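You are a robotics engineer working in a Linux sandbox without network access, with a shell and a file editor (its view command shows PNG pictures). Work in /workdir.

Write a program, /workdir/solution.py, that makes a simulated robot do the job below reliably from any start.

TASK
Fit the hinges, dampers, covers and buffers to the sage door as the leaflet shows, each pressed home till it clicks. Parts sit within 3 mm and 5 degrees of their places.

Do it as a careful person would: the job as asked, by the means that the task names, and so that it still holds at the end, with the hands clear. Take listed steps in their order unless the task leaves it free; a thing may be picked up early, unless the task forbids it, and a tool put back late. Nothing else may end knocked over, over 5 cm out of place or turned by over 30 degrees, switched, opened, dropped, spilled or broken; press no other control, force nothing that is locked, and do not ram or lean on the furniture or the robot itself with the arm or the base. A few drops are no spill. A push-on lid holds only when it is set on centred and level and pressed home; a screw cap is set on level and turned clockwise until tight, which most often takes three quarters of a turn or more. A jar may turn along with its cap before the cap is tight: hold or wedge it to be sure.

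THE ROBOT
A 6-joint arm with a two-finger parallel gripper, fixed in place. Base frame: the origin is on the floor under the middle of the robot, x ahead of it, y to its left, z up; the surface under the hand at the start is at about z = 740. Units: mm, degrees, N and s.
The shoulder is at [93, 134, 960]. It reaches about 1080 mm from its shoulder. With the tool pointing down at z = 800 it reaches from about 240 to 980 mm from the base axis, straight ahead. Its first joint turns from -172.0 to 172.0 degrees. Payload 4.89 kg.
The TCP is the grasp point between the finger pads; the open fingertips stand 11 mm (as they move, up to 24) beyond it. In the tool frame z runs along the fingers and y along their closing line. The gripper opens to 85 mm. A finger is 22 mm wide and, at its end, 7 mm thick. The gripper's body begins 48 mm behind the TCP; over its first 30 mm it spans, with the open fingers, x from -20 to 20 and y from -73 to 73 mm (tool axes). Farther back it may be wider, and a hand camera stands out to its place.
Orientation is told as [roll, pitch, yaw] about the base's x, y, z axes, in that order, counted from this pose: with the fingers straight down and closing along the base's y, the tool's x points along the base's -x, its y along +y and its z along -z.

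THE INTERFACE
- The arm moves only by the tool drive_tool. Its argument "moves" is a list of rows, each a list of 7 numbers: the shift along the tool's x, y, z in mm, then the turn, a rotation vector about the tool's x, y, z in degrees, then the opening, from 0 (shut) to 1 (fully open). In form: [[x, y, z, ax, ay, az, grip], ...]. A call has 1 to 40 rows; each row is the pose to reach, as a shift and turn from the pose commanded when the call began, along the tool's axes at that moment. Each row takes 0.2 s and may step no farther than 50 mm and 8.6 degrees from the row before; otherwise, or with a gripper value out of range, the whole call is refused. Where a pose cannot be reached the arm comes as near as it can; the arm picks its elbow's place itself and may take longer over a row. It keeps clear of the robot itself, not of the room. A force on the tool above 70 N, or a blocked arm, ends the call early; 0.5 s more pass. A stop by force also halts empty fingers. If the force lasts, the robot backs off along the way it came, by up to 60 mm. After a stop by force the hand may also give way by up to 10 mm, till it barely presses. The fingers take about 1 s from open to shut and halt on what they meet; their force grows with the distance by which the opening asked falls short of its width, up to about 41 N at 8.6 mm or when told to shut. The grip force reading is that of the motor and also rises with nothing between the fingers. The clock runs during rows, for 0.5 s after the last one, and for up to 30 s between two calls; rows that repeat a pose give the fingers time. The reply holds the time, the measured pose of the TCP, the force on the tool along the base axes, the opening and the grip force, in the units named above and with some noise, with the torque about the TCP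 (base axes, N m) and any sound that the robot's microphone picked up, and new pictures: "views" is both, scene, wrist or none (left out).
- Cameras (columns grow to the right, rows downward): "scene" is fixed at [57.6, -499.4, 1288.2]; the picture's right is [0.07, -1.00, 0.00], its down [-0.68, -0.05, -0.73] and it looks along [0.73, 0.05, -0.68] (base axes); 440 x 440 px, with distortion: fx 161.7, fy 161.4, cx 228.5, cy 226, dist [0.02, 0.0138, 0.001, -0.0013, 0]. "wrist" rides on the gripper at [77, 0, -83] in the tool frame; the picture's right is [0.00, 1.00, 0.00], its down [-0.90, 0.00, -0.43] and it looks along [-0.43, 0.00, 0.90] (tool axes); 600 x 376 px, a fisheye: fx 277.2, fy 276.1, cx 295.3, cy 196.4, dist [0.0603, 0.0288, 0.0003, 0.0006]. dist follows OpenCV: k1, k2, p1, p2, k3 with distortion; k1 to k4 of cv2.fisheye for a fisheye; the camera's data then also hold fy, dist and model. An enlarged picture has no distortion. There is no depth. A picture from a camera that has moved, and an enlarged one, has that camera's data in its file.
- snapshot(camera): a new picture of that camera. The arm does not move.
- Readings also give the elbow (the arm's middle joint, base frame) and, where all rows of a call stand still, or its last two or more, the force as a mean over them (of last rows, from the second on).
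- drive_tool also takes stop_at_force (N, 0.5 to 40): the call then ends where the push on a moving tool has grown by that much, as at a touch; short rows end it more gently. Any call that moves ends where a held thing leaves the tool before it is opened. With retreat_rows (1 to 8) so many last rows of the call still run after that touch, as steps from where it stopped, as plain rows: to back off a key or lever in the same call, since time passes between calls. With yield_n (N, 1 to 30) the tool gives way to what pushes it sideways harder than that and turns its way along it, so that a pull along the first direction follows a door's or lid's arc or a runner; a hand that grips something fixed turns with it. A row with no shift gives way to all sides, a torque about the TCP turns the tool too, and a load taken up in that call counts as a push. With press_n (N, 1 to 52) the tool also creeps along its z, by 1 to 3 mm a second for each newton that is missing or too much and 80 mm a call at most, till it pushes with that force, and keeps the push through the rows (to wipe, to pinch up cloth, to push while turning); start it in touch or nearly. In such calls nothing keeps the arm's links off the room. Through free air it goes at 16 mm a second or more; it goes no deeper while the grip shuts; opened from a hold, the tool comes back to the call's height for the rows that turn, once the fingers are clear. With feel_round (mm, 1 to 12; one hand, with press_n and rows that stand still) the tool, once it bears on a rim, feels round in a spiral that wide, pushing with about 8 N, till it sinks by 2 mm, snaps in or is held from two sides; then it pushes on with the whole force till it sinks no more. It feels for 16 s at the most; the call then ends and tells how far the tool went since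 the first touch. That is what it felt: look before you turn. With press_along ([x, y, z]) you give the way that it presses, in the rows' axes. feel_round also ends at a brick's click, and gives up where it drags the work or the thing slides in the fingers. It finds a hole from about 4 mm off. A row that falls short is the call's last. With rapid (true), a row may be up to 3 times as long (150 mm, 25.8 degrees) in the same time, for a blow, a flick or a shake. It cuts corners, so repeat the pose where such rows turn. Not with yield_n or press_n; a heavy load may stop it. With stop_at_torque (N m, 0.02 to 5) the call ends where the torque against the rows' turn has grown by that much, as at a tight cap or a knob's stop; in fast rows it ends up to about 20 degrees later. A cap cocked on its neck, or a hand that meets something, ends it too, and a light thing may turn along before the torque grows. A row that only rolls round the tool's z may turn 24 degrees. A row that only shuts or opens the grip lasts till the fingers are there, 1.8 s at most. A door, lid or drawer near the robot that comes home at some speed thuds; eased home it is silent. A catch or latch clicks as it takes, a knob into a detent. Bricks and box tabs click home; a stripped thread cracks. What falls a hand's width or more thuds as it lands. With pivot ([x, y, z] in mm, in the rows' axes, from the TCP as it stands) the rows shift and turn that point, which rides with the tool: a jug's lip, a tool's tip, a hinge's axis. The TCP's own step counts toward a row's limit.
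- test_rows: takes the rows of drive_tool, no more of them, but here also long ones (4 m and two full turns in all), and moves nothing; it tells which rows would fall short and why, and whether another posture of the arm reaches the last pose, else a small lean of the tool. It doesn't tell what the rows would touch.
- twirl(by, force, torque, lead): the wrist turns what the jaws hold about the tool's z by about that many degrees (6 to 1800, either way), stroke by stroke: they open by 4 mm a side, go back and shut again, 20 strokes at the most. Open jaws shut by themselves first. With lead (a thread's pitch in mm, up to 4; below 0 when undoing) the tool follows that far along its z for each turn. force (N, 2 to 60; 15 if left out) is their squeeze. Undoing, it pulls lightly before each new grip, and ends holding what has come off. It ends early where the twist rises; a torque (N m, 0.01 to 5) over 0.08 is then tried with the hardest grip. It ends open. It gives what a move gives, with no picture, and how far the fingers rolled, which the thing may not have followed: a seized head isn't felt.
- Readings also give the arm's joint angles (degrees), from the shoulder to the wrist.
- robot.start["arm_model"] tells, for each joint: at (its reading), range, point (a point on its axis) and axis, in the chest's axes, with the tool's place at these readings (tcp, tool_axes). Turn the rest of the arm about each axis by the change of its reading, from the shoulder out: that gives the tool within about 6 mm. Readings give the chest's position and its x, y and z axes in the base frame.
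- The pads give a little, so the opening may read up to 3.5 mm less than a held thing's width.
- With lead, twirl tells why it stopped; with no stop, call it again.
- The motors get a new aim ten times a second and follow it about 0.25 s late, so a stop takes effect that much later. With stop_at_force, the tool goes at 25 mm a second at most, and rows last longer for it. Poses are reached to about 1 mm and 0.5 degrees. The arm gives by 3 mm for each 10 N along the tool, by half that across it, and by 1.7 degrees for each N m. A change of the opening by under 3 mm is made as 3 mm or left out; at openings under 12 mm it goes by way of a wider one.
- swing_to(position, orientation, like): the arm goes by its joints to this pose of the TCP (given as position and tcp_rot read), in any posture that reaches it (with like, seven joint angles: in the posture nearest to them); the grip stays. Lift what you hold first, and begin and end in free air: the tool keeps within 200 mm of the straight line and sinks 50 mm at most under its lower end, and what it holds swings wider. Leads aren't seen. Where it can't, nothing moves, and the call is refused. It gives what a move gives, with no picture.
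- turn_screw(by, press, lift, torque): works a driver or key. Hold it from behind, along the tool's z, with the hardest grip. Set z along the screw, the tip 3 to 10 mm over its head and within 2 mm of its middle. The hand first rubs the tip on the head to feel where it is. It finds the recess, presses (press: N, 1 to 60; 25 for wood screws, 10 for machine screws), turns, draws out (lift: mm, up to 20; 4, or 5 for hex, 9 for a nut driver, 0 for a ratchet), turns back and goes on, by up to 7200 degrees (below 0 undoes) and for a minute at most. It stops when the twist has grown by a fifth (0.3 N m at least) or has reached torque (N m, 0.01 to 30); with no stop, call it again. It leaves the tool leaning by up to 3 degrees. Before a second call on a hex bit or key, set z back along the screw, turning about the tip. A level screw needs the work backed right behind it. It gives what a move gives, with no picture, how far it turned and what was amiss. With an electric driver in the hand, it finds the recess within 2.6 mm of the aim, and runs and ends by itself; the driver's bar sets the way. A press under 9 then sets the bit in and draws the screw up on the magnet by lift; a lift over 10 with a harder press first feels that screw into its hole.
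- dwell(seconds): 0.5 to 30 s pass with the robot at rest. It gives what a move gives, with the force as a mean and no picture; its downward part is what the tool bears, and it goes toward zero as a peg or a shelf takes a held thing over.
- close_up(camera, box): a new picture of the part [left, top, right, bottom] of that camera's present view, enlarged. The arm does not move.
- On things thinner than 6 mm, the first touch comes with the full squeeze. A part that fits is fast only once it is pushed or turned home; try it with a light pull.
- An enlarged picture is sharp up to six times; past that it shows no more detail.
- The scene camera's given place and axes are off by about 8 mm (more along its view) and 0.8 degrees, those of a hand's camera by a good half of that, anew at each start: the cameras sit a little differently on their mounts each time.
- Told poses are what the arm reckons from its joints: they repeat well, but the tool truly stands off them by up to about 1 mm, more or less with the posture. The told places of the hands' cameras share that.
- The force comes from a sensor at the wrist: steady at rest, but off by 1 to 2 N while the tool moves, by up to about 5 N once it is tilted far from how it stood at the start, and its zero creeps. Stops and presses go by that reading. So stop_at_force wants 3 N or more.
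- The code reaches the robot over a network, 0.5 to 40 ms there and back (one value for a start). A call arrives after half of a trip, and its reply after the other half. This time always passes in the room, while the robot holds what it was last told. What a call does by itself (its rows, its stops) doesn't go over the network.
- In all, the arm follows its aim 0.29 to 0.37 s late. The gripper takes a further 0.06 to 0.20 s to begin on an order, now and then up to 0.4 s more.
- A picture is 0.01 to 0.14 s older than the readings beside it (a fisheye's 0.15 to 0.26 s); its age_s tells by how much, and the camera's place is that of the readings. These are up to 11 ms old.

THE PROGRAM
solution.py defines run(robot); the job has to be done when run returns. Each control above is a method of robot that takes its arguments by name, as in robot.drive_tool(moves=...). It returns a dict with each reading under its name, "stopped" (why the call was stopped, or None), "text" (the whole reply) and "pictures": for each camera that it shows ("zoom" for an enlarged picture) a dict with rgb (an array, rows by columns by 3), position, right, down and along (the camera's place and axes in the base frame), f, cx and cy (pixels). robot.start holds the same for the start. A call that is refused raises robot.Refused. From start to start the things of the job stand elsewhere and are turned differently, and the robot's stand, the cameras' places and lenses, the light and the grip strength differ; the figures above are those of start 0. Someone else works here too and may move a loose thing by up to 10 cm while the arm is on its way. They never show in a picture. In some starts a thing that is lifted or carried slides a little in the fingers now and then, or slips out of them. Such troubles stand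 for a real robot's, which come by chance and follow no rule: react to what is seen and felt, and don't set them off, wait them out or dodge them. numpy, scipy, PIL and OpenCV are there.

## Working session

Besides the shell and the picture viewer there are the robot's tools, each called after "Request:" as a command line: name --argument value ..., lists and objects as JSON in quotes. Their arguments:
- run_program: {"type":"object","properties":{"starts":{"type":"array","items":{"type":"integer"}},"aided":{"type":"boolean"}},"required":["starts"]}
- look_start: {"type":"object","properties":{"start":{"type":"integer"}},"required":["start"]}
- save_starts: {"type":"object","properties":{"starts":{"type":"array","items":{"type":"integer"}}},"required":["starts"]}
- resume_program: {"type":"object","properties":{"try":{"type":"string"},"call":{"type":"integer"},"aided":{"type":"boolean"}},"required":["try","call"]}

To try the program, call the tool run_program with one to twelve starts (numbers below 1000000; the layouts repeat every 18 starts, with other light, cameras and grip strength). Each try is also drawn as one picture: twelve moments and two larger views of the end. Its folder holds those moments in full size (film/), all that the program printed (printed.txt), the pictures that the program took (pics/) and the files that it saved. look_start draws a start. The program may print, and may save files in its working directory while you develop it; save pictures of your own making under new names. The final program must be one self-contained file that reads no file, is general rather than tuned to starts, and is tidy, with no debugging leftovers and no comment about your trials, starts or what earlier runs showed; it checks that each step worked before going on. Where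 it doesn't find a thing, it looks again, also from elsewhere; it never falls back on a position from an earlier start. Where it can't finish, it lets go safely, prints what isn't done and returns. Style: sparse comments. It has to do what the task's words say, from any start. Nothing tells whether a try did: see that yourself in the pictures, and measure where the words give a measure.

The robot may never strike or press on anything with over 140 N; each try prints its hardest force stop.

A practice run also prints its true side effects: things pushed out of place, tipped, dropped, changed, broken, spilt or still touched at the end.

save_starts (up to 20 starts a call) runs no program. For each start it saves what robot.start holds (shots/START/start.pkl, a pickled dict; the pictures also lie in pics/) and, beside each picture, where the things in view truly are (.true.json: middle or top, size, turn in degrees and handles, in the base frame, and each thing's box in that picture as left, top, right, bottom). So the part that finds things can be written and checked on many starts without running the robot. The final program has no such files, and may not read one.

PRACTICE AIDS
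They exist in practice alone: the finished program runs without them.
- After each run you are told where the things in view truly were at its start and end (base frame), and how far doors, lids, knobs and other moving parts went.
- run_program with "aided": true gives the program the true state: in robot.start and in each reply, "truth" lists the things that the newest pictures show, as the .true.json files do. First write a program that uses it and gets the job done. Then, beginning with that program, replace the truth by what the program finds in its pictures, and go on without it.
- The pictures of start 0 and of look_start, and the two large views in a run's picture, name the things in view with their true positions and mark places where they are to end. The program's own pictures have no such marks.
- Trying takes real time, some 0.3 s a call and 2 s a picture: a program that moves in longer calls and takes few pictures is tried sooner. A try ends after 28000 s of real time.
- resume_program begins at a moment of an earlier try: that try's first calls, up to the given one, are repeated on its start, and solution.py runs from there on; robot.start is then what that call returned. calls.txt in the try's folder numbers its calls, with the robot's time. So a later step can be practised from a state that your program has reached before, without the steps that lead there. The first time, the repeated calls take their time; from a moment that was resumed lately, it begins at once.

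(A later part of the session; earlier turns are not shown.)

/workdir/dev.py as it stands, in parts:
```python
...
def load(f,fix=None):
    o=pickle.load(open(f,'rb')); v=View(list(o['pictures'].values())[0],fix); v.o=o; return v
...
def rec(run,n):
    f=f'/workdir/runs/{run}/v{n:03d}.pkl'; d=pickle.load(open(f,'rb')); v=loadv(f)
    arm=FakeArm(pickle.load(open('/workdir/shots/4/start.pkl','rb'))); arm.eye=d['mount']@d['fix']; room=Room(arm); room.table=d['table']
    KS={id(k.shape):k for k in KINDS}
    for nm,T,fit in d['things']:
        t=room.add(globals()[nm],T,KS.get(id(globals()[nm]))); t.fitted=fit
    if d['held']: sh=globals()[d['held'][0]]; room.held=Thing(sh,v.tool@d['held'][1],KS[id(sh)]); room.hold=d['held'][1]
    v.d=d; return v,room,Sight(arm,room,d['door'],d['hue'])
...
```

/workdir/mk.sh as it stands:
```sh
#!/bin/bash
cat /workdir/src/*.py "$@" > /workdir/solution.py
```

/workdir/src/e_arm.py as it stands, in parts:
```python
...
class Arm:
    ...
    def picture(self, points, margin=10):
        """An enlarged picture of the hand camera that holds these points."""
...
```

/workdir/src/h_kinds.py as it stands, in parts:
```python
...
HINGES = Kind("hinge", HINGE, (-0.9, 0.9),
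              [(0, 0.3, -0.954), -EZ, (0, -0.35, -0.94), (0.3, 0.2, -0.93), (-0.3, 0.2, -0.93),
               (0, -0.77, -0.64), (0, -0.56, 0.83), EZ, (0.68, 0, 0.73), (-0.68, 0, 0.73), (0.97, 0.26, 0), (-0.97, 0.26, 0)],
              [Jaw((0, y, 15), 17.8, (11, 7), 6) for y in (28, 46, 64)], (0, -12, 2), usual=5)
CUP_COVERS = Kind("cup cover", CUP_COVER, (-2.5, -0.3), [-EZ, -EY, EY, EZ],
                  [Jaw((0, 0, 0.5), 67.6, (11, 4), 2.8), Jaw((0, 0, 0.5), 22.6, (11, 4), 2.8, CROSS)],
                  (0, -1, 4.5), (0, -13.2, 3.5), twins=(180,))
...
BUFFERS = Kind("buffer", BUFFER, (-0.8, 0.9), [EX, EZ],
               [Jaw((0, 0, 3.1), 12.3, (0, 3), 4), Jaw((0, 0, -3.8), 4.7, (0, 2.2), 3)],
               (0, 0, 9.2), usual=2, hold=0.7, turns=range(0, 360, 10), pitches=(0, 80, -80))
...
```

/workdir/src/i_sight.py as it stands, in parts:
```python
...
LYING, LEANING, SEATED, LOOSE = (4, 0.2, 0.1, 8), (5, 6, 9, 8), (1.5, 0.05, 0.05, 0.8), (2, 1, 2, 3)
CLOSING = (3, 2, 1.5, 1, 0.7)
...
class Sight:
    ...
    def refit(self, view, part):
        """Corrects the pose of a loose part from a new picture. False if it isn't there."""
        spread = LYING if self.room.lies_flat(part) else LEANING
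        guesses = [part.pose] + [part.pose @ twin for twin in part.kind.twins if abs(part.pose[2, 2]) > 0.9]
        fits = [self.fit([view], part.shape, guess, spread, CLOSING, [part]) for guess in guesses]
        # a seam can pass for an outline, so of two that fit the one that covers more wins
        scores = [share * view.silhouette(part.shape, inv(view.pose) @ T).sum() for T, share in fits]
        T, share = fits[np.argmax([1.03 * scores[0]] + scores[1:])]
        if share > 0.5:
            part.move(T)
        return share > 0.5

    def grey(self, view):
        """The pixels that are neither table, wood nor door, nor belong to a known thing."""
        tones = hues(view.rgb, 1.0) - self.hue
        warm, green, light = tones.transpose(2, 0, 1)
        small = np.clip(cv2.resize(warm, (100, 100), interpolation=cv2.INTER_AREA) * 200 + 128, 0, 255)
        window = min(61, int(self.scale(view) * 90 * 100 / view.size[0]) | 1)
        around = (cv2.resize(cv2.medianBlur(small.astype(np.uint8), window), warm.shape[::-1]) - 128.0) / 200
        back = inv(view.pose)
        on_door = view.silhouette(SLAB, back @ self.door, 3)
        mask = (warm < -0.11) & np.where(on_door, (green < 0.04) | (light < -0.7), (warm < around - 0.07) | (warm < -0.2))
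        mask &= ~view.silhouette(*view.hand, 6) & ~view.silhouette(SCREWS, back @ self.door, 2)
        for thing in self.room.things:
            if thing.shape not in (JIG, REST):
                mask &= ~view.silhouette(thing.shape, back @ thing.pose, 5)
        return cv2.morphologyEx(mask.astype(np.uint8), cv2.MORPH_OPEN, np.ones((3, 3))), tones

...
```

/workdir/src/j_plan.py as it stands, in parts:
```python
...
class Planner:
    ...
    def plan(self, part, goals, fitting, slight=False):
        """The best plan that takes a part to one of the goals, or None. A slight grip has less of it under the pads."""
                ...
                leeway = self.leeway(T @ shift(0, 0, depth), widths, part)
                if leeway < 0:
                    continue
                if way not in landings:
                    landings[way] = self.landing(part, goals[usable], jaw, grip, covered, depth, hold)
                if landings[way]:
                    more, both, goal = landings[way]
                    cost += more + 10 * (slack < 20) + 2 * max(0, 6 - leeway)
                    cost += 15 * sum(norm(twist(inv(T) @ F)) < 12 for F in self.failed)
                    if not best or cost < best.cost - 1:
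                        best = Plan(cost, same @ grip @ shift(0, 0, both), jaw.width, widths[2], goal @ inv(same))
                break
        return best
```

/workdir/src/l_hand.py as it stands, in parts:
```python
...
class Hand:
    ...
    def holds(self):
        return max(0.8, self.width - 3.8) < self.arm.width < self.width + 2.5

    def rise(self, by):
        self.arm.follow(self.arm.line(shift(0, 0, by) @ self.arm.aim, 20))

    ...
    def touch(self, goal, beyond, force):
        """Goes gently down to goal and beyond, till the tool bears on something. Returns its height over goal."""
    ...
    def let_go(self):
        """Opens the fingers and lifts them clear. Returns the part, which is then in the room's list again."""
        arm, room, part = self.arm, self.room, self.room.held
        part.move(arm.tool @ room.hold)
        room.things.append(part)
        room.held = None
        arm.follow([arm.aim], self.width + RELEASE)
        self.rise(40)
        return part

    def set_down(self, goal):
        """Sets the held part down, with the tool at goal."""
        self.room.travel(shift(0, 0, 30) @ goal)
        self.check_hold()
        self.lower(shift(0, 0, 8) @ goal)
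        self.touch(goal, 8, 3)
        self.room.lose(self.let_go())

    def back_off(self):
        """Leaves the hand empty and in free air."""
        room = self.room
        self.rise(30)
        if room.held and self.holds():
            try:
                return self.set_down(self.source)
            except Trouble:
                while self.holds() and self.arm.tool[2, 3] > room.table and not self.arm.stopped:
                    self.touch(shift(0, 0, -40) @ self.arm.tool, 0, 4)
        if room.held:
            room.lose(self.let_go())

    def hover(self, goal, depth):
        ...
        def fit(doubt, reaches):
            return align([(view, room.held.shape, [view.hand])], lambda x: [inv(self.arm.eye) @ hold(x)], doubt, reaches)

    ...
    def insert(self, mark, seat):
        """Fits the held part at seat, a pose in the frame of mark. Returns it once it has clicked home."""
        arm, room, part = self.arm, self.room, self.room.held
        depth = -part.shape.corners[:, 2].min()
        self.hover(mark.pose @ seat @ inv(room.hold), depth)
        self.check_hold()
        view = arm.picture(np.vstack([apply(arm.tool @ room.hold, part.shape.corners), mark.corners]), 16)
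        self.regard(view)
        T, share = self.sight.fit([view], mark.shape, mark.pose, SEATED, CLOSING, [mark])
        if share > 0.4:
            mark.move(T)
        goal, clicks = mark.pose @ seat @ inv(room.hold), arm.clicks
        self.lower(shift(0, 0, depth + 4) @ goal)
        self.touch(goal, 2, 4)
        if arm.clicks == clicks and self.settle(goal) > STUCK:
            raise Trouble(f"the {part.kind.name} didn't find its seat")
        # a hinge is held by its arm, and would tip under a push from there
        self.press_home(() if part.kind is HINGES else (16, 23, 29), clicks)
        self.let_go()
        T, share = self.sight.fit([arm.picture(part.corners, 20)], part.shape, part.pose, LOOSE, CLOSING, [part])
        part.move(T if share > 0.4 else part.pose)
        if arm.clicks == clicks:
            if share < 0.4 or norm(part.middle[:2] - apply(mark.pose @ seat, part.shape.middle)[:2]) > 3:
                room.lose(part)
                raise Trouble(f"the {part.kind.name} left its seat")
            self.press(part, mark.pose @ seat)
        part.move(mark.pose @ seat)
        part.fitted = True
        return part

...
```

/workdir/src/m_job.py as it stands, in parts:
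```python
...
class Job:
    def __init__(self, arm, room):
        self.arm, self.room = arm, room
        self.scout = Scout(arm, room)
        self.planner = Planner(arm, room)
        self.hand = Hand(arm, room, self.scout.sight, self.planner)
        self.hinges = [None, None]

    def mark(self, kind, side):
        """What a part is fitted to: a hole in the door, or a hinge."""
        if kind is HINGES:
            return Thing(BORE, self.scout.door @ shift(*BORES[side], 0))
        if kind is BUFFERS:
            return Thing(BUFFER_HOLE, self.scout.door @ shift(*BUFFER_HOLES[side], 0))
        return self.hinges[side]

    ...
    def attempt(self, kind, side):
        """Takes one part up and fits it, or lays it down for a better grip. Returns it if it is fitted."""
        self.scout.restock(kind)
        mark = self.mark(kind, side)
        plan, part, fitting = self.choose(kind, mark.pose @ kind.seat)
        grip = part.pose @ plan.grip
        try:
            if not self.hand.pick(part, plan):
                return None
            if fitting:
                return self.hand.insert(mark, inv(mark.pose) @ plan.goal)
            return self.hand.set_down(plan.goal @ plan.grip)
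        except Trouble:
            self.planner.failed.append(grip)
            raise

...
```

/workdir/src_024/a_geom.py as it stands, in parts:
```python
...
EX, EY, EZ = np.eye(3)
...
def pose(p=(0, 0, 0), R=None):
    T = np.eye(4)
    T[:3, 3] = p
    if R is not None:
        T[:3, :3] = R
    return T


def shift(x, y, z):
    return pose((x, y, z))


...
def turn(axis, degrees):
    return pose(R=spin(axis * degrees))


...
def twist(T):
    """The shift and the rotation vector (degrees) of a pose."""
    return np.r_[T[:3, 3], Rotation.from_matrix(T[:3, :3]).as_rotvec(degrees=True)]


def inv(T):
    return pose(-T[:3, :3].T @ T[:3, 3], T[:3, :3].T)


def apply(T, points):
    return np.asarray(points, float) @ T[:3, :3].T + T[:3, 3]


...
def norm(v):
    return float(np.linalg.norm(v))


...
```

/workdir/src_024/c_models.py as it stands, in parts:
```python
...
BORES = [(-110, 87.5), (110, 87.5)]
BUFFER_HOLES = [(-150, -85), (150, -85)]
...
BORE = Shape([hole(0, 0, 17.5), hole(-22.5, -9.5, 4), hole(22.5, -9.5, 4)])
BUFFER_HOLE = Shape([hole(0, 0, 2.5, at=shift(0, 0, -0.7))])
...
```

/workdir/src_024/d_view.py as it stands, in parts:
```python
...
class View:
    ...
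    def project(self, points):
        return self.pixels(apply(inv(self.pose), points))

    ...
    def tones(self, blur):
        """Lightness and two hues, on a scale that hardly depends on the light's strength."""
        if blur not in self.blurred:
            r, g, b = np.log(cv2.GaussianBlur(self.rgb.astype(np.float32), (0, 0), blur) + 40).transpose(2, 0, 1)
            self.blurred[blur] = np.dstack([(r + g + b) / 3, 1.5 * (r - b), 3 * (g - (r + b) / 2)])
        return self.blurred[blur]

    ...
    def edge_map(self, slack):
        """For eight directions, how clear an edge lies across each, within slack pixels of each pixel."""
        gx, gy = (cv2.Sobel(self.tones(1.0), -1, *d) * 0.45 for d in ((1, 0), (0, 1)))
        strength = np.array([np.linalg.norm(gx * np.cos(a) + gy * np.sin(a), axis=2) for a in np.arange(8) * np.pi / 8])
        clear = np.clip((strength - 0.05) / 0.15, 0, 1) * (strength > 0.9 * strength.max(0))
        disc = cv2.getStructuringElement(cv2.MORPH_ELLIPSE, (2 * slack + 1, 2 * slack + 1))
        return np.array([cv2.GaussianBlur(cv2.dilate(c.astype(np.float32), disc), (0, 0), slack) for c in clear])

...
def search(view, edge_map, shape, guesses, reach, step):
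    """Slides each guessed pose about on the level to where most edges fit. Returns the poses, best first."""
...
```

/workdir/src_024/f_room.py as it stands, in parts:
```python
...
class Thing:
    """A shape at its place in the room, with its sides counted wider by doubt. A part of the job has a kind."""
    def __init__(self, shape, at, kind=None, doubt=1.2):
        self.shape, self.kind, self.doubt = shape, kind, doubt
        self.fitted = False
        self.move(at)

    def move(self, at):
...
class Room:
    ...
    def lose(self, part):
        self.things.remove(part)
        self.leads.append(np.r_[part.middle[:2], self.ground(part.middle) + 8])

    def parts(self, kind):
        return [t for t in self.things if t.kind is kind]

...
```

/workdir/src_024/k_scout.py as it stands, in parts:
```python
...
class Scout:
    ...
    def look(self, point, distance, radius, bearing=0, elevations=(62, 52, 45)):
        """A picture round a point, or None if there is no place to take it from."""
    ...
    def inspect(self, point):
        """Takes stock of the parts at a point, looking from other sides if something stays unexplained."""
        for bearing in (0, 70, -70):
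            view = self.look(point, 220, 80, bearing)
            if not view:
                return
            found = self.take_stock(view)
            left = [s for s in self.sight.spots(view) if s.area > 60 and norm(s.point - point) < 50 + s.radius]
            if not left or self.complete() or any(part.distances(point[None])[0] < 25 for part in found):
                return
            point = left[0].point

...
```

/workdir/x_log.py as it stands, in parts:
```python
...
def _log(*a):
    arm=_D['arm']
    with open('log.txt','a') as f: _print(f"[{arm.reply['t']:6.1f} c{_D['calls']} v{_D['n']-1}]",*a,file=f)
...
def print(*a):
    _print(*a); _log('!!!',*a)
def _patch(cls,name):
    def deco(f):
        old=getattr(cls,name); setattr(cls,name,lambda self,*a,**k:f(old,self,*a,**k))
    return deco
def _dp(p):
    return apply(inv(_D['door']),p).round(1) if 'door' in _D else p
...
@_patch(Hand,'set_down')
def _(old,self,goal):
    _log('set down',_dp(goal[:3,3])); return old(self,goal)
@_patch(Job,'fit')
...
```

View /workdir/view/out.png

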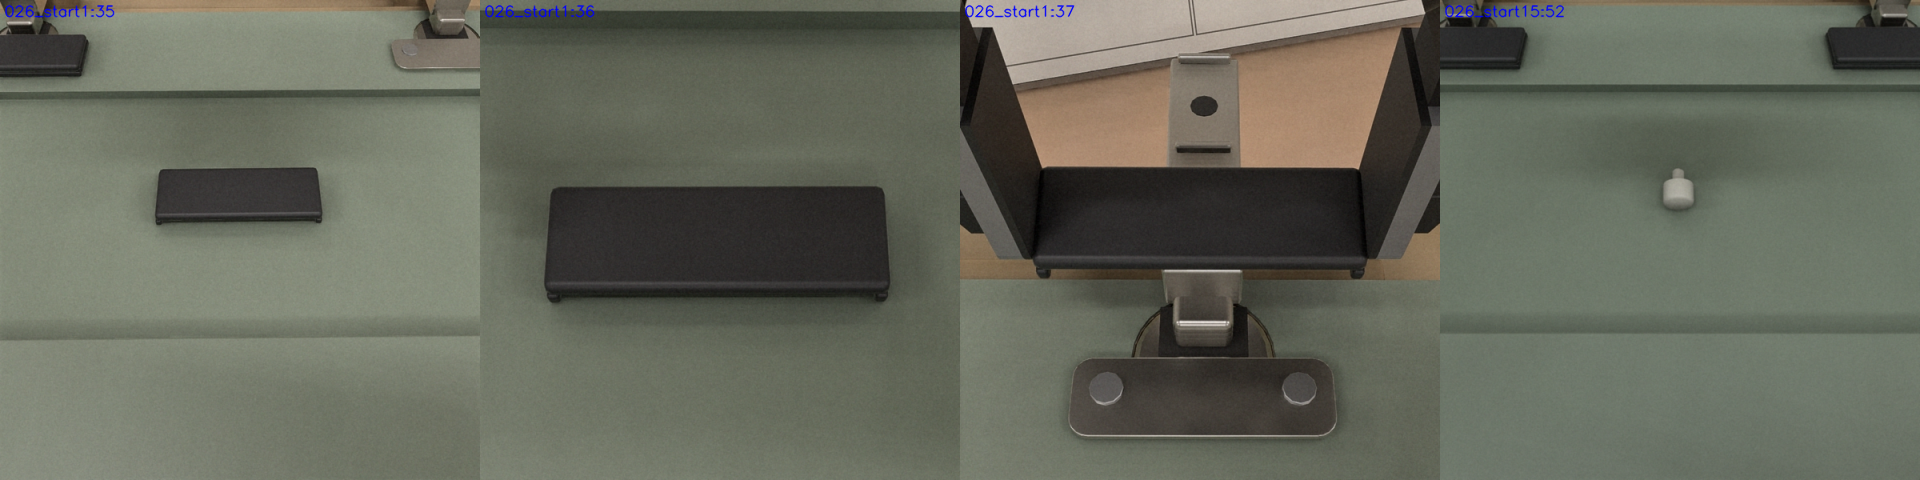

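```bash
cd /workdir; export OMP_NUM_THREADS=1; cp -r src src_026; python3 - <<'E'
import re
def sub(f,a,b):
    s=open(f).read(); assert s.count(a)==1,(f,a,s.count(a)); open(f,'w').write(s.replace(a,b))
sub('src/f_room.py','''        self.fitted = False
''','''        self.twins = kind.twins if kind else []  # turns that it may yet be mistaken by
        self.fitted = False
''')
sub('src/i_sight.py','for twin in part.kind.twins if','for twin in part.twins if')
sub('src/i_sight.py','''    def grey(self, view):''','''    def locate(self, view, mark):
        """Corrects the pose of a hole or a fitted hinge from a close picture."""
        slid = search(view, view.edge_map(3), mark.shape, [mark.pose], 6, 0.5)[0]
        T, share = max((self.fit([view], mark.shape, guess, SEATED, reaches, [mark])
                        for guess, reaches in ((mark.pose, CLOSING), (slid, (1, 0.7, 0.7)))), key=lambda f: f[1])
        if share > 0.4:
            mark.move(T)

    def back_to_front(self, view, T):
        """True if the skirt of a cup cover, held up at T, is open on the wrong side."""
        near = np.sign(apply(inv(T), view.pose[:3, 3])[1])
        heights = np.arange(2, -8, -0.1)

        def lower_edge(x):
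            uv = view.project(apply(T, [(x, 10.5 * near, z) for z in heights])).astype(np.float32)
            light = cv2.remap(view.tones(1.0)[..., 0], uv[None, :, 0], uv[None, :, 1], cv2.INTER_LINEAR)[0]
            return heights[np.argmax(light[6:] - light[:-6]) + 3]

        # on the open side, the ends of the skirt hang down as two legs
        legs = [lower_edge(28 * side) - lower_edge(32.8 * side) for side in (-1, 1)]
        return max(legs) < 1 if near > 0 else min(legs) > 1.5

    def grey(self, view):''')
sub('src/l_hand.py','''    def set_down(self, goal):
        """Sets the held part down, with the tool at goal."""''','''    def set_down(self, goal, place):
        """Sets the held part down at place, with the tool at goal."""''')
sub('src/l_hand.py','''        self.room.lose(self.let_go())

    def back_off''','''        self.let_go().move(place)

    def back_off''')
sub('src/l_hand.py','''        room = self.room
        self.rise(30)
        if room.held and self.holds():
            try:
                return self.set_down(self.source)
            except Trouble:
                while self.holds() and self.arm.tool[2, 3] > room.table and not self.arm.stopped:
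                    self.touch(shift(0, 0, -40) @ self.arm.tool, 0, 4)
        if room.held:
            room.lose(self.let_go())
''','''        arm, room, part = self.arm, self.room, self.room.held
        self.rise(30)
        if part and self.holds():
            try:
                self.set_down(self.source, part.pose)
            except Trouble:
                while self.holds() and arm.tool[2, 3] > room.table and not arm.stopped:
                    self.touch(shift(0, 0, -40) @ arm.tool, 0, 4)
        if room.held:
            self.let_go()
        if part:
            room.lose(part)
''')
sub('src/l_hand.py','''        T, share = self.sight.fit([view], mark.shape, mark.pose, SEATED, CLOSING, [mark])
        if share > 0.4:
            mark.move(T)
''','''        if part.kind is CUP_COVERS and self.sight.back_to_front(view, view.tool @ room.hold):
            part.twins = []
            return self.set_down(self.source, part.pose @ turn(EZ, 180))
        self.sight.locate(view, mark)
''')
sub('src/m_job.py','self.hand.set_down(plan.goal @ plan.grip)','self.hand.set_down(plan.goal @ plan.grip, plan.goal)')
sub('src/j_plan.py','cost += 15 * sum(','cost += 25 * sum(')
sub('src/k_scout.py','''        for bearing in (0, 70, -70):
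            view = self.look(point, 220, 80, bearing)
''','''        earlier = sum(norm(point - other) < 25 for other in self.inspected)
        self.inspected.append(point)
        for bearing in np.roll((0, 70, -70), -earlier):
            view = self.look(point, 220, 80, bearing)
''')
sub('src/k_scout.py','''        self.arm, self.room = arm, room
''','''        self.arm, self.room = arm, room
        self.inspected = []
''')
sub('x_log.py','''def _(old,self,goal):
    _log('set down',_dp(goal[:3,3])); return old(self,goal)''','''def _(old,self,goal,place):
    _log('set down',_dp(goal[:3,3])); return old(self,goal,place)
@_patch(Sight,'back_to_front')
def _(old,self,view,T):
    r=old(self,view,T)
    if r: print('back to front')
    return r''')
E
for f in runs/026_start*/log.txt; do awk '/=====/{if(n!="")printf "%s:%d ",n,c; n=substr($(NF),1,3); c=0} /push 6/{c++} END{printf "%s:%d\n",n,c}' $f; done
cat > /tmp/j2.py <<'E'
exec(open('/workdir/dev.py').read())
for run in sorted(glob.glob('runs/026_start*')):
    out=[]
    for f in sorted(glob.glob(run+'/v*.pkl')):
        d=pickle.load(open(f,'rb'))
        if d['held']:
            v,room,S=rec(run[5:],int(f[-7:-4])); door=d['door']; side=int(apply(inv(door),room.held.middle)[0]>0); k=room.held.kind
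            if k is HINGES: m=Thing(BORE,door@shift(*BORES[side],0))
            elif k is BUFFERS: m=Thing(BUFFER_HOLE,door@shift(*BUFFER_HOLES[side],0))
            else: m=min([t for t in room.parts(HINGES)],key=lambda t:norm(t.middle-room.held.middle))
            M=m.pose; T0,s0=S.fit([v],m.shape,M,SEATED,CLOSING,[m]); t0=time.time(); S.locate(v,m); dd=twist(inv(T0)@m.pose)[:2]
            if norm(dd)>0.15: out.append(f"{k.name}:{dd.round(1)},{s0:.2f}")
    print(run[5:],*out,round(time.time()-t0,1))
E
python3 /tmp/j2.py
```

```text
hin:0 hin:0 cov:0 cov:3 dam:0 dam:0 cov:0 cov:0 buf:0 buf:0
hin:0 hin:0 cov:0 cov:8 dam:0 dam:0 cov:3 cov:2 buf:2 buf:3
hin:0 hin:0 cov:0 cov:0 dam:2 dam:0 cov:2 cov:0 buf:12 buf:0
hin:0 hin:0 cov:0 cov:0 dam:0 dam:0 cov:0 cov:0 buf:3 buf:3
hin:0 hin:0 cov:2 cov:2 dam:0 dam:0 cov:2 cov:0 buf:0 buf:0
hin:0 hin:0 cov:0 cov:0 dam:0 dam:0 cov:0 cov:0 buf:5 buf:3
hin:0 hin:0 cov:0 cov:0 dam:0 dam:0 cov:0 cov:0 buf:8 buf:2
hin:0 hin:0 cov:0 cov:0 dam:0 dam:0 cov:0 cov:0 buf:0 buf:0
026_start1 0.3
026_start12 0.2
026_start14 buffer:[ 2.6 -0.9],0.18 0.3
026_start15 0.3
026_start16 0.2
026_start17 0.2
026_start5 0.2
026_start8 0.2
```

```bash
cd /workdir; ./mk.sh x_log.py; python3 -m pyflakes solution.py 2>&1 | head
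```

```text
python3.13: No module named pyflakes
```

Request:
run_program --starts '[100,101,102,103,104,105,106,107,108,109,110,111]'

```text
start 100: the program ran to its end; ended at 416 s after 255 calls; force stops 0; side effects: none; picture: runs/027_start100/film.png
truly, at the start (base frame, mm): press-in hinge middle [684.0, 344.0, 756.0], turned -149.0 degrees; press-in hinge middle [553.0, 265.0, 753.0], turned -32.0 degrees; cup cover middle [838.0, -403.0, 744.0], turned 55.0 degrees; cup cover middle [548.0, -374.0, 744.0], turned -15.0 degrees; hinge damper middle [467.0, -282.0, 750.0], turned 96.0 degrees; hinge damper middle [671.0, -385.0, 750.0], turned -75.0 degrees; arm cover middle [506.0, -175.0, 745.0], turned 74.0 degrees; arm cover middle [702.0, -332.0, 745.0], turned -21.0 degrees; door buffer middle [784.0, 198.0, 746.0], turned 119.0 degrees; door buffer middle [430.0, 96.0, 746.0], turned 158.0 degrees; bored sage door middle [685.0, -100.0, 776.0], turned -90.0 degrees
truly, at the end (base frame, mm): press-in hinge middle [801.0, 11.0, 793.0], turned -90.0 degrees; press-in hinge middle [800.0, -209.0, 793.0], turned -90.0 degrees; cup cover middle [759.0, -209.0, 790.0], turned -90.0 degrees; cup cover middle [760.0, 11.0, 790.0], turned -90.0 degrees; hinge damper middle [797.0, 11.0, 811.0], turned -90.0 degrees; hinge damper middle [796.0, -209.0, 811.0], turned -90.0 degrees; arm cover middle [833.0, 10.0, 806.0], turned -90.0 degrees; arm cover middle [832.0, -210.0, 806.0], turned 89.0 degrees; door buffer middle [599.0, -249.0, 787.0], turned -53.0 degrees; door buffer middle [600.0, 51.0, 787.0], turned 46.0 degrees; bored sage door middle [685.0, -99.0, 776.0], turned -90.0 degrees
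all parts are fitted

start 101: the program ran to its end; ended at 419 s after 264 calls; force stops 0; side effects: none; picture: runs/027_start101/film.png
truly, at the start (base frame, mm): press-in hinge middle [221.0, 756.0, 754.0], turned -140.0 degrees; press-in hinge middle [410.0, 871.0, 753.0], turned -46.0 degrees; cup cover middle [537.0, 240.0, 744.0], turned 28.0 degrees; cup cover middle [731.0, 241.0, 744.0], turned -8.0 degrees; hinge damper middle [692.0, 308.0, 750.0], turned 59.0 degrees; hinge damper middle [827.0, 452.0, 750.0], turned 146.0 degrees; arm cover middle [893.0, 244.0, 745.0], turned -138.0 degrees; arm cover middle [871.0, 407.0, 745.0], turned 8.0 degrees; door buffer middle [113.0, 846.0, 746.0], turned -105.0 degrees; door buffer middle [76.0, 872.0, 746.0], turned -174.0 degrees; bored sage door middle [484.0, 555.0, 776.0], turned -45.0 degrees
truly, at the end (base frame, mm): press-in hinge middle [489.0, 716.0, 793.0], turned -45.0 degrees; press-in hinge middle [644.0, 560.0, 793.0], turned -45.0 degrees; cup cover middle [615.0, 531.0, 790.0], turned -45.0 degrees; cup cover middle [460.0, 687.0, 790.0], turned -45.0 degrees; hinge damper middle [486.0, 713.0, 811.0], turned -46.0 degrees; hinge damper middle [641.0, 557.0, 811.0], turned -45.0 degrees; arm cover middle [667.0, 582.0, 806.0], turned 135.0 degrees; arm cover middle [511.0, 738.0, 806.0], turned -45.0 degrees; door buffer middle [318.0, 602.0, 787.0], turned 116.0 degrees; door buffer middle [530.0, 390.0, 787.0], turned -10.0 degrees; bored sage door middle [484.0, 556.0, 776.0], turned -45.0 degrees
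all parts are fitted

start 102: the program ran to its end; ended at 2758 s after 1900 calls; force stops 0; side effects: none; picture: runs/027_start102/film.png
truly, at the start (base frame, mm): press-in hinge middle [633.0, 425.0, 753.0], turned 6.0 degrees; press-in hinge middle [891.0, 332.0, 770.0], turned -73.0 degrees; cup cover middle [997.0, -321.0, 744.0], turned -53.0 degrees; cup cover middle [688.0, -197.0, 744.0], turned 73.0 degrees; hinge damper middle [901.0, -272.0, 750.0], turned 149.0 degrees; hinge damper middle [792.0, -218.0, 750.0], turned 78.0 degrees; arm cover middle [746.0, -303.0, 745.0], turned 68.0 degrees; arm cover middle [639.0, -350.0, 745.0], turned 138.0 degrees; door buffer middle [694.0, 324.0, 746.0], turned -92.0 degrees; door buffer middle [707.0, 553.0, 746.0], turned -1.0 degrees; bored sage door middle [785.0, 50.0, 776.0], turned -90.0 degrees
truly, at the end (base frame, mm): press-in hinge middle [901.0, -60.0, 793.0], turned -90.0 degrees; press-in hinge middle [902.0, 160.0, 793.0], turned -90.0 degrees; cup cover middle [860.0, -60.0, 790.0], turned -90.0 degrees; cup cover middle [861.0, 160.0, 790.0], turned -90.0 degrees; hinge damper middle [897.0, -60.0, 811.0], turned -90.0 degrees; hinge damper middle [898.0, 160.0, 811.0], turned -90.0 degrees; arm cover middle [920.0, -123.0, 763.0], turned -126.0 degrees; arm cover middle [934.0, 160.0, 806.0], turned -90.0 degrees; door buffer middle [700.0, -100.0, 787.0], turned -57.0 degrees; door buffer middle [701.0, 200.0, 787.0], turned 85.0 degrees; bored sage door middle [786.0, 50.0, 776.0], turned -90.0 degrees
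right arm cover: the arm was stopped on its way
right arm cover: no arm cover to be had
right arm cover: no arm cover to be had
right arm cover: no arm cover to be had
right arm cover: no arm cover to be had
right arm cover: no arm cover to be had
right arm cover: no arm cover to be had
right arm cover: no arm cover to be had
right arm cover: no arm cover to be had
right arm cover: no arm cover to be had
right arm cover: no arm cover to be had
right arm cover: no arm cover to be had
right arm cover: no arm cover to be had
right arm cover: no arm cover to be had
right arm cover: no arm cover to be had
right arm cover: no arm cover to be had
not fitted: right arm cover

start 103: the program ran to its end; ended at 478 s after 288 calls; force stops 0; side effects: none; picture: runs/027_start103/film.png
truly, at the start (base frame, mm): press-in hinge middle [518.0, 374.0, 753.0], turned 167.0 degrees; press-in hinge middle [530.0, 516.0, 753.0], turned 36.0 degrees; cup cover middle [752.0, -355.0, 744.0], turned -105.0 degrees; cup cover middle [850.0, -192.0, 744.0], turned 66.0 degrees; hinge damper middle [812.0, -280.0, 750.0], turned 154.0 degrees; hinge damper middle [424.0, -47.0, 750.0], turned -21.0 degrees; arm cover middle [540.0, -248.0, 745.0], turned -24.0 degrees; arm cover middle [523.0, -75.0, 745.0], turned 165.0 degrees; door buffer middle [807.0, 437.0, 746.0], turned 125.0 degrees; bored sage door middle [685.0, 150.0, 776.0], turned -90.0 degrees; hinge rest middle [680.0, 495.0, 756.0], turned -90.0 degrees
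truly, at the end (base frame, mm): press-in hinge middle [800.0, 40.0, 793.0], turned -90.0 degrees; press-in hinge middle [801.0, 260.0, 793.0], turned -90.0 degrees; cup cover middle [760.0, 260.0, 790.0], turned -90.0 degrees; cup cover middle [759.0, 40.0, 790.0], turned -90.0 degrees; hinge damper middle [797.0, 260.0, 811.0], turned -90.0 degrees; hinge damper middle [796.0, 40.0, 811.0], turned -89.0 degrees; arm cover middle [833.0, 260.0, 806.0], turned 89.0 degrees; arm cover middle [832.0, 40.0, 806.0], turned -90.0 degrees; door buffer middle [600.0, 300.0, 787.0], turned 68.0 degrees; door buffer middle [599.0, 0.0, 787.0], turned -48.0 degrees; bored sage door middle [684.0, 150.0, 776.0], turned -90.0 degrees
left damper: the damper isn't where it was
right damper: the damper didn't find its seat
all parts are fitted

start 104: the program ran to its end; ended at 436 s after 265 calls; force stops 0; side effects: none; picture: runs/027_start104/film.png
truly, at the start (base frame, mm): press-in hinge middle [786.0, 567.0, 764.0], turned 94.0 degrees; press-in hinge middle [846.0, 386.0, 770.0], turned 77.0 degrees; cup cover middle [712.0, -215.0, 744.0], turned 18.0 degrees; cup cover middle [574.0, -161.0, 744.0], turned -17.0 degrees; hinge damper middle [590.0, -313.0, 750.0], turned 84.0 degrees; hinge damper middle [915.0, -154.0, 750.0], turned 58.0 degrees; arm cover middle [938.0, -206.0, 745.0], turned -177.0 degrees; arm cover middle [507.0, 83.0, 745.0], turned 64.0 degrees; door buffer middle [519.0, 479.0, 746.0], turned -19.0 degrees; door buffer middle [553.0, 218.0, 746.0], turned 97.0 degrees
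truly, at the end (base frame, mm): press-in hinge middle [850.0, 211.0, 793.0], turned -90.0 degrees; press-in hinge middle [850.0, -9.0, 793.0], turned -90.0 degrees; cup cover middle [809.0, 211.0, 790.0], turned -90.0 degrees; cup cover middle [809.0, -9.0, 790.0], turned -90.0 degrees; hinge damper middle [846.0, -9.0, 811.0], turned -90.0 degrees; hinge damper middle [846.0, 211.0, 811.0], turned -90.0 degrees; arm cover middle [882.0, 211.0, 806.0], turned 90.0 degrees; arm cover middle [882.0, -9.0, 806.0], turned -90.0 degrees; door buffer middle [649.0, 251.0, 787.0], turned 74.0 degrees; door buffer middle [649.0, -49.0, 787.0], turned -44.0 degrees; bored sage door middle [734.0, 101.0, 776.0], turned -90.0 degrees
all parts are fitted

start 105: the program ran to its end; ended at 525 s after 317 calls; force stops 0; side effects: none; picture: runs/027_start105/film.png
truly, at the start (base frame, mm): press-in hinge middle [677.0, 274.0, 762.0], turned 127.0 degrees; press-in hinge middle [567.0, 303.0, 753.0], turned -176.0 degrees; cup cover middle [807.0, -341.0, 744.0], turned -6.0 degrees; cup cover middle [478.0, -206.0, 744.0], turned 94.0 degrees; hinge damper middle [750.0, -272.0, 750.0], turned 174.0 degrees; hinge damper middle [843.0, -437.0, 750.0], turned 133.0 degrees; arm cover middle [625.0, -230.0, 745.0], turned 170.0 degrees; arm cover middle [774.0, -481.0, 745.0], turned -7.0 degrees; door buffer middle [541.0, -67.0, 746.0], turned -26.0 degrees; bored sage door middle [735.0, 0.0, 776.0], turned -90.0 degrees
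truly, at the end (base frame, mm): press-in hinge middle [851.0, -110.0, 793.0], turned -90.0 degrees; press-in hinge middle [851.0, 110.0, 793.0], turned -90.0 degrees; cup cover middle [810.0, -110.0, 790.0], turned -90.0 degrees; cup cover middle [810.0, 110.0, 790.0], turned -90.0 degrees; hinge damper middle [847.0, 110.0, 811.0], turned -90.0 degrees; hinge damper middle [847.0, -110.0, 811.0], turned -90.0 degrees; arm cover middle [883.0, -110.0, 806.0], turned -90.0 degrees; arm cover middle [883.0, 110.0, 806.0], turned -90.0 degrees; door buffer middle [650.0, -150.0, 787.0], turned -61.0 degrees; door buffer middle [650.0, 150.0, 787.0], turned 35.0 degrees; bored sage door middle [735.0, 0.0, 776.0], turned -90.0 degrees
left hinge: the arm was stopped on its way
right cup cover: the arm was stopped on its way
right buffer: the arm was stopped on its way
all parts are fitted

start 106: the program ran to its end; ended at 401 s after 262 calls; force stops 0; side effects: none; picture: runs/027_start106/film.png
truly, at the start (base frame, mm): press-in hinge middle [601.0, 473.0, 753.0], turned -147.0 degrees; press-in hinge middle [866.0, 493.0, 753.0], turned -165.0 degrees; cup cover middle [628.0, -234.0, 744.0], turned 91.0 degrees; cup cover middle [961.0, -110.0, 744.0], turned -36.0 degrees; hinge damper middle [743.0, -200.0, 750.0], turned -173.0 degrees; hinge damper middle [741.0, -258.0, 750.0], turned -15.0 degrees; arm cover middle [865.0, -107.0, 745.0], turned 141.0 degrees; arm cover middle [665.0, -115.0, 745.0], turned 167.0 degrees; door buffer middle [670.0, 650.0, 746.0], turned -63.0 degrees; door buffer middle [560.0, 107.0, 746.0], turned -146.0 degrees
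truly, at the end (base frame, mm): press-in hinge middle [851.0, 260.0, 793.0], turned -90.0 degrees; press-in hinge middle [851.0, 40.0, 793.0], turned -90.0 degrees; cup cover middle [810.0, 40.0, 790.0], turned -90.0 degrees; cup cover middle [810.0, 260.0, 790.0], turned -90.0 degrees; hinge damper middle [847.0, 40.0, 811.0], turned -91.0 degrees; hinge damper middle [847.0, 260.0, 811.0], turned -90.0 degrees; arm cover middle [883.0, 40.0, 806.0], turned 89.0 degrees; arm cover middle [883.0, 260.0, 806.0], turned -90.0 degrees; door buffer middle [650.0, 0.0, 787.0], turned -47.0 degrees; door buffer middle [650.0, 300.0, 787.0], turned 74.0 degrees; bored sage door middle [735.0, 150.0, 776.0], turned -90.0 degrees; hinge leaflet middle [1034.0, 191.0, 873.0], turned -101.0 degrees
left hinge: the hinge isn't where it was
all parts are fitted

start 107: the program ran to its end; ended at 440 s after 267 calls; force stops 0; side effects: none; picture: runs/027_start107/film.png
truly, at the start (base frame, mm): press-in hinge middle [782.0, 410.0, 768.0], turned 118.0 degrees; press-in hinge middle [559.0, 408.0, 753.0], turned -83.0 degrees; cup cover middle [791.0, -423.0, 744.0], turned -70.0 degrees; cup cover middle [537.0, -466.0, 744.0], turned -68.0 degrees; hinge damper middle [835.0, -349.0, 750.0], turned -157.0 degrees; hinge damper middle [703.0, -246.0, 750.0], turned 20.0 degrees; arm cover middle [887.0, -263.0, 745.0], turned 158.0 degrees; arm cover middle [615.0, -260.0, 745.0], turned -175.0 degrees; door buffer middle [637.0, 448.0, 746.0], turned 99.0 degrees; door buffer middle [878.0, 233.0, 746.0], turned 62.0 degrees; bored sage door middle [685.0, 0.0, 776.0], turned -90.0 degrees; hinge rest middle [714.0, 349.0, 756.0], turned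 -87.0 degrees
truly, at the end (base frame, mm): press-in hinge middle [802.0, 110.0, 793.0], turned -90.0 degrees; press-in hinge middle [801.0, -110.0, 793.0], turned -90.0 degrees; cup cover middle [761.0, 110.0, 790.0], turned -90.0 degrees; cup cover middle [760.0, -110.0, 790.0], turned -90.0 degrees; hinge damper middle [798.0, 110.0, 811.0], turned -90.0 degrees; hinge damper middle [797.0, -110.0, 811.0], turned -90.0 degrees; arm cover middle [833.0, -110.0, 806.0], turned -90.0 degrees; arm cover middle [834.0, 110.0, 806.0], turned 90.0 degrees; door buffer middle [600.0, -149.0, 787.0], turned 154.0 degrees; door buffer middle [601.0, 151.0, 787.0], turned 54.0 degrees; bored sage door middle [685.0, 1.0, 776.0], turned -90.0 degrees
all parts are fitted

start 108: the program ran to its end; ended at 447 s after 282 calls; force stops 0; side effects: none; picture: runs/027_start108/film.png
truly, at the start (base frame, mm): press-in hinge middle [836.0, -239.0, 770.0], turned -173.0 degrees; press-in hinge middle [607.0, -245.0, 753.0], turned -128.0 degrees; cup cover middle [425.0, -800.0, 744.0], turned 3.0 degrees; cup cover middle [329.0, -900.0, 744.0], turned -58.0 degrees; hinge damper middle [416.0, -456.0, 750.0], turned 142.0 degrees; hinge damper middle [244.0, -741.0, 750.0], turned -126.0 degrees; arm cover middle [317.0, -409.0, 745.0], turned -160.0 degrees; arm cover middle [235.0, -640.0, 745.0], turned 102.0 degrees; door buffer middle [496.0, -373.0, 746.0], turned 26.0 degrees; door buffer middle [784.0, -405.0, 746.0], turned 91.0 degrees; hinge rest middle [768.0, -241.0, 756.0], turned -132.0 degrees
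truly, at the end (base frame, mm): press-in hinge middle [715.0, -560.0, 793.0], turned -135.0 degrees; press-in hinge middle [559.0, -716.0, 793.0], turned -135.0 degrees; cup cover middle [686.0, -531.0, 790.0], turned -135.0 degrees; cup cover middle [530.0, -687.0, 790.0], turned -135.0 degrees; hinge damper middle [556.0, -713.0, 811.0], turned -135.0 degrees; hinge damper middle [712.0, -557.0, 811.0], turned -135.0 degrees; arm cover middle [582.0, -738.0, 806.0], turned -135.0 degrees; arm cover middle [737.0, -583.0, 806.0], turned -135.0 degrees; door buffer middle [389.0, -602.0, 787.0], turned -94.0 degrees; door buffer middle [601.0, -390.0, 787.0], turned 28.0 degrees; bored sage door middle [555.0, -556.0, 776.0], turned -135.0 degrees; hinge leaflet middle [695.0, -852.0, 873.0], turned -154.0 degrees
right buffer: the buffer isn't where it was
all parts are fitted

start 109: the program ran to its end; ended at 554 s after 321 calls; force stops 0; side effects: none; picture: runs/027_start109/film.png
truly, at the start (base frame, mm): press-in hinge middle [265.0, 871.0, 762.0], turned -27.0 degrees; press-in hinge middle [153.0, 603.0, 753.0], turned 20.0 degrees; cup cover middle [710.0, 358.0, 744.0], turned -52.0 degrees; cup cover middle [915.0, 293.0, 744.0], turned 34.0 degrees; hinge damper middle [594.0, 169.0, 750.0], turned -23.0 degrees; hinge damper middle [767.0, 253.0, 750.0], turned -44.0 degrees; arm cover middle [810.0, 395.0, 745.0], turned -99.0 degrees; arm cover middle [764.0, 189.0, 745.0], turned -42.0 degrees; door buffer middle [397.0, 703.0, 748.0], turned 127.0 degrees; door buffer middle [304.0, 460.0, 748.0], turned -134.0 degrees; hinge rest middle [267.0, 759.0, 756.0], turned -57.0 degrees
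truly, at the end (base frame, mm): press-in hinge middle [644.0, 488.0, 793.0], turned -45.0 degrees; press-in hinge middle [489.0, 644.0, 793.0], turned -45.0 degrees; cup cover middle [615.0, 460.0, 790.0], turned -45.0 degrees; cup cover middle [460.0, 615.0, 790.0], turned -45.0 degrees; hinge damper middle [641.0, 486.0, 811.0], turned -45.0 degrees; hinge damper middle [486.0, 641.0, 811.0], turned -45.0 degrees; arm cover middle [667.0, 511.0, 806.0], turned 135.0 degrees; arm cover middle [512.0, 667.0, 806.0], turned 135.0 degrees; door buffer middle [530.0, 318.0, 787.0], turned 38.0 degrees; door buffer middle [318.0, 531.0, 787.0], turned 68.0 degrees; bored sage door middle [484.0, 484.0, 776.0], turned -45.0 degrees
all parts are fitted

start 110: the program ran to its end; ended at 1 s after 1 calls; force stops 0; side effects: none; picture: runs/027_start110/film.png
truly, at the start (base frame, mm): press-in hinge middle [792.0, 553.0, 754.0], turned -100.0 degrees; press-in hinge middle [867.0, 424.0, 753.0], turned -28.0 degrees; cup cover middle [633.0, -303.0, 744.0], turned -152.0 degrees; cup cover middle [853.0, -315.0, 744.0], turned 23.0 degrees; hinge damper middle [540.0, -86.0, 750.0], turned -179.0 degrees; hinge damper middle [788.0, -168.0, 750.0], turned -38.0 degrees; arm cover middle [539.0, -161.0, 745.0], turned -125.0 degrees; arm cover middle [621.0, -211.0, 745.0], turned -6.0 degrees; door buffer middle [600.0, 396.0, 746.0], turned -60.0 degrees; door buffer middle [640.0, 461.0, 746.0], turned -139.0 degrees
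truly, at the end (base frame, mm): press-in hinge middle [792.0, 553.0, 754.0], turned -100.0 degrees; press-in hinge middle [867.0, 424.0, 753.0], turned -28.0 degrees; cup cover middle [633.0, -303.0, 744.0], turned -152.0 degrees; cup cover middle [853.0, -315.0, 744.0], turned 23.0 degrees; hinge damper middle [540.0, -86.0, 750.0], turned -179.0 degrees; hinge damper middle [788.0, -168.0, 750.0], turned -38.0 degrees; arm cover middle [539.0, -161.0, 745.0], turned -125.0 degrees; arm cover middle [621.0, -211.0, 745.0], turned -6.0 degrees
no place to look from
not fitted: left hinge, right hinge, left cup cover, right cup cover, left damper, right damper, left arm cover, right arm cover, left buffer, right buffer

start 111: the program ran to its end; ended at 485 s after 308 calls; force stops 0; side effects: none; picture: runs/027_start111/film.png
truly, at the start (base frame, mm): press-in hinge middle [831.0, 642.0, 770.0], turned -69.0 degrees; press-in hinge middle [748.0, 451.0, 755.0], turned 84.0 degrees; cup cover middle [835.0, -155.0, 744.0], turned -160.0 degrees; cup cover middle [730.0, -118.0, 744.0], turned -6.0 degrees; hinge damper middle [503.0, -274.0, 750.0], turned -81.0 degrees; hinge damper middle [638.0, -168.0, 750.0], turned 15.0 degrees; arm cover middle [643.0, -233.0, 745.0], turned -90.0 degrees; arm cover middle [733.0, -60.0, 745.0], turned -67.0 degrees; door buffer middle [437.0, 475.0, 746.0], turned -91.0 degrees; door buffer middle [606.0, 566.0, 746.0], turned 173.0 degrees; bored sage door middle [685.0, 200.0, 776.0], turned -90.0 degrees
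truly, at the end (base frame, mm): press-in hinge middle [800.0, 89.0, 793.0], turned -90.0 degrees; press-in hinge middle [801.0, 309.0, 793.0], turned -90.0 degrees; cup cover middle [760.0, 310.0, 790.0], turned -90.0 degrees; cup cover middle [759.0, 90.0, 790.0], turned -90.0 degrees; hinge damper middle [796.0, 89.0, 811.0], turned -90.0 degrees; hinge damper middle [797.0, 309.0, 811.0], turned -91.0 degrees; arm cover middle [833.0, 309.0, 806.0], turned -91.0 degrees; arm cover middle [832.0, 89.0, 806.0], turned 89.0 degrees; door buffer middle [599.0, 51.0, 787.0], turned -126.0 degrees; door buffer middle [601.0, 351.0, 787.0], turned 86.0 degrees; bored sage door middle [685.0, 200.0, 776.0], turned -90.0 degrees; hinge leaflet middle [1016.0, 167.0, 873.0], turned -91.0 degrees
right hinge: the hinge isn't where it was
right buffer: the arm was stopped on its way
right buffer: the arm was stopped on its way
all parts are fitted
```

```bash
cd /workdir; cat runs/027_start110/log.txt runs/027_start110/calls.txt | cut -c1-300; ls runs/027_start110 runs/027_start110/pics; grep -h "STOP" runs/027_start*/log.txt | cut -c1-260
```

```text
[   0.0 c0 v-1] !!! no place to look from
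[   1.4 c1 v-1] !!! not fitted: left hinge, right hinge, left cup cover, right cup cover, left damper, right damper, left arm cover, right arm cover, left buffer, right buffer
1 1.4 s drive_tool
runs/027_start110:
calls.txt
film
film.png
log.txt
pics
printed.txt
solution.py

runs/027_start110/pics:
000_scene.json
000_scene.png
000_wrist.json
000_wrist.png
[ 367.7 c232 v46]    STOP stopped in row 20: the held thing left the tool; the commanded pose is now the measured one [0.2 0.  0.2]
[  83.0 c53 v21]    STOP stopped in row 5: the held thing left the tool; the commanded pose is now the measured one [0.3 0.1 0.4]
[ 228.6 c139 v33]    STOP stopped in row 8: the held thing left the tool; the commanded pose is now the measured one [0.4 0.5 0.1]
[ 486.2 c292 v54]    STOP stopped in row 27: the held thing left the tool; the commanded pose is now the measured one [ 0.4 -0.2  0.4]
[ 382.9 c242 v51]    STOP stopped in row 7: the held thing left the tool; the commanded pose is now the measured one [-0.9  0.8  0.2]
[ 435.6 c277 v57]    STOP stopped in row 4: the held thing left the tool; the commanded pose is now the measured one [-0.3  0.4  0.3]
```

```bash
cd /workdir; awk '/===== right arm cover/,0' runs/027_start102/log.txt | cut -c1-200 | head -50
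```

```text
[ 347.7 c222 v45] ===== right arm cover
[ 347.7 c222 v45] pick arm cover [353.5 -39.  -40.2] cost 36 w 23.4 open 43 lean 0/0 [ 0.    0.   17.87]
[ 353.3 c225 v46]   fit ARM_COVER [ 0.48 -0.65  0.02  0.    0.   -0.14] 0.96
[ 353.3 c225 v46]   fit ARM_COVER [ 0.97  1.64  0.   -0.   -0.   -0.15] 0.39
[ 358.7 c228 v46]   touch 0.22 lat [0.06 0.23] True
[ 358.7 c228 v46]   fit ARM_COVER [ 0.   -0.03  0.02  0.    0.   -0.01] 0.96
[ 362.9 c231 v46]   picked True width 23.6 41.9 [ 0.09  0.    0.    0.   -0.11  0.  ]
[ 367.7 c232 v46]    STOP stopped in row 20: the held thing left the tool; the commanded pose is now the measured one [0.2 0.  0.2]
[ 367.7 c232 v46] !!! right arm cover: the arm was stopped on its way
[ 372.1 c235 v46] inspect [192.  147.4 -29. ]
[ 374.0 c237 v47]   identify [172.3 144.5 -29. ] 114 13 -1.03 -> None 0.55 1.0s
[ 377.3 c239 v48]   identify [163.3 139.  -29. ] 134 12 -1.23 -> None 0.55 0.9s
[ 381.5 c241 v49]   identify [184.5 137.6 -29. ] 103 13 -1.16 -> None 0.55 0.9s
[ 384.7 c243 v50] inspect [172.3 142.1 -29. ]
[ 386.9 c245 v51]   identify [163.4 139.3 -29. ] 135 12 -1.11 -> None 0.55 1.2s
[ 391.4 c247 v52]   identify [184.1 137.6 -29. ] 103 13 -1.31 -> None 0.55 1.0s
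[ 391.4 c247 v52]   identify [132.6  93.1   8. ] 65 7 -0.77 -> None 0.55 1.7s
[ 396.5 c249 v53]   identify [173.  145.8 -29. ] 112 13 -1.09 -> None 0.55 1.2s
[ 399.8 c251 v54] inspect [163.6 140.3 -29. ]
[ 401.4 c253 v55]   identify [164.5 139.2 -29. ] 131 12 -1.12 -> None 0.55 0.6s
[ 405.3 c255 v56]   identify [184.4 137.5 -29. ] 104 13 -1.23 -> None 0.55 1.0s
[ 408.6 c257 v57]   identify [173.1 145.7 -29. ] 111 13 -1.14 -> None 0.55 1.0s
[ 408.6 c257 v57] inspect [185.8  63.9   2. ]
[ 411.0 c259 v58]   identify [173.4 151.5 -29. ] 109 12 -1.17 -> None 0.55 0.8s
[ 411.0 c259 v58] inspect [-115.8   34.8    2. ]
[ 413.9 c261 v59]   identify [-115.3   48.     8. ] 48 9 -0.76 -> None 0.55 2.3s
[ 413.9 c261 v59] survey 0
[ 428.4 c273 v65] inspect [160.7 111.6   8. ]
[ 431.3 c275 v66]   identify [175.5 146.7 -29. ] 109 12 -1.04 -> None 0.55 0.8s
[ 434.4 c277 v67]   identify [163.3 138.7 -29. ] 139 13 -1.16 -> None 0.55 0.7s
[ 438.4 c279 v68]   identify [184.3 137.8 -29. ] 102 13 -1.24 -> None 0.55 0.8s
[ 438.4 c279 v68] inspect [  12.  -115.5    2. ]
[ 444.0 c283 v70] inspect [ -27.3 -115.4    2. ]
[ 448.4 c287 v72] inspect [  50.5 -115.6    2. ]
[ 453.1 c291 v74] inspect [-185.6   34.8    2. ]
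[ 455.1 c293 v75] inspect [166.7 141.8 -29. ]
[ 457.8 c295 v76]   identify [184.  137.4 -29. ] 105 13 -1.19 -> None 0.55 1.0s
[ 461.1 c297 v77]   identify [173.4 145.6 -29. ] 113 13 -1.09 -> None 0.55 1.0s
[ 464.4 c299 v78]   identify [163.2 138.9 -29. ] 136 12 -1.2 -> None 0.55 1.0s
[ 464.4 c299 v78] inspect [187.6  49.6   2. ]
[ 467.0 c301 v79]   identify [164.2 147.3 -29. ] 119 11 -1.14 -> None 0.55 0.6s
[ 470.9 c303 v80]   identify [116.1  42.3   2. ] 107 17 -0.76 -> None 0.55 1.6s
[ 470.9 c303 v80] inspect [ 478.2 -395.1  -38. ]
[ 475.1 c305 v81] inspect [-462.1 -393.6  -38. ]
[ 479.0 c307 v82] stock {'hinge': 2, 'cup cover': 2, 'damper': 2, 'arm cover': 1, 'buffer': 2}
[ 479.0 c307 v82] survey 35
[ 492.6 c319 v88] inspect [175.7 143.2 -29. ]
[ 495.6 c321 v89]   identify [162.1 139.  -29. ] 142 12 -1.06 -> None 0.55 0.9s
[ 499.7 c323 v90]   identify [184.5 137.6 -29. ] 103 13 -1.22 -> None 0.55 1.0s
[ 503.1 c325 v91]   identify [173.3 145.9 -29. ] 113 13 -1.06 -> None 0.55 1.0s
```

Request:
save_starts --starts '[110]'

```text
shots/110: start.pkl, pics/000_scene.true.json, pics/000_wrist.true.json
```

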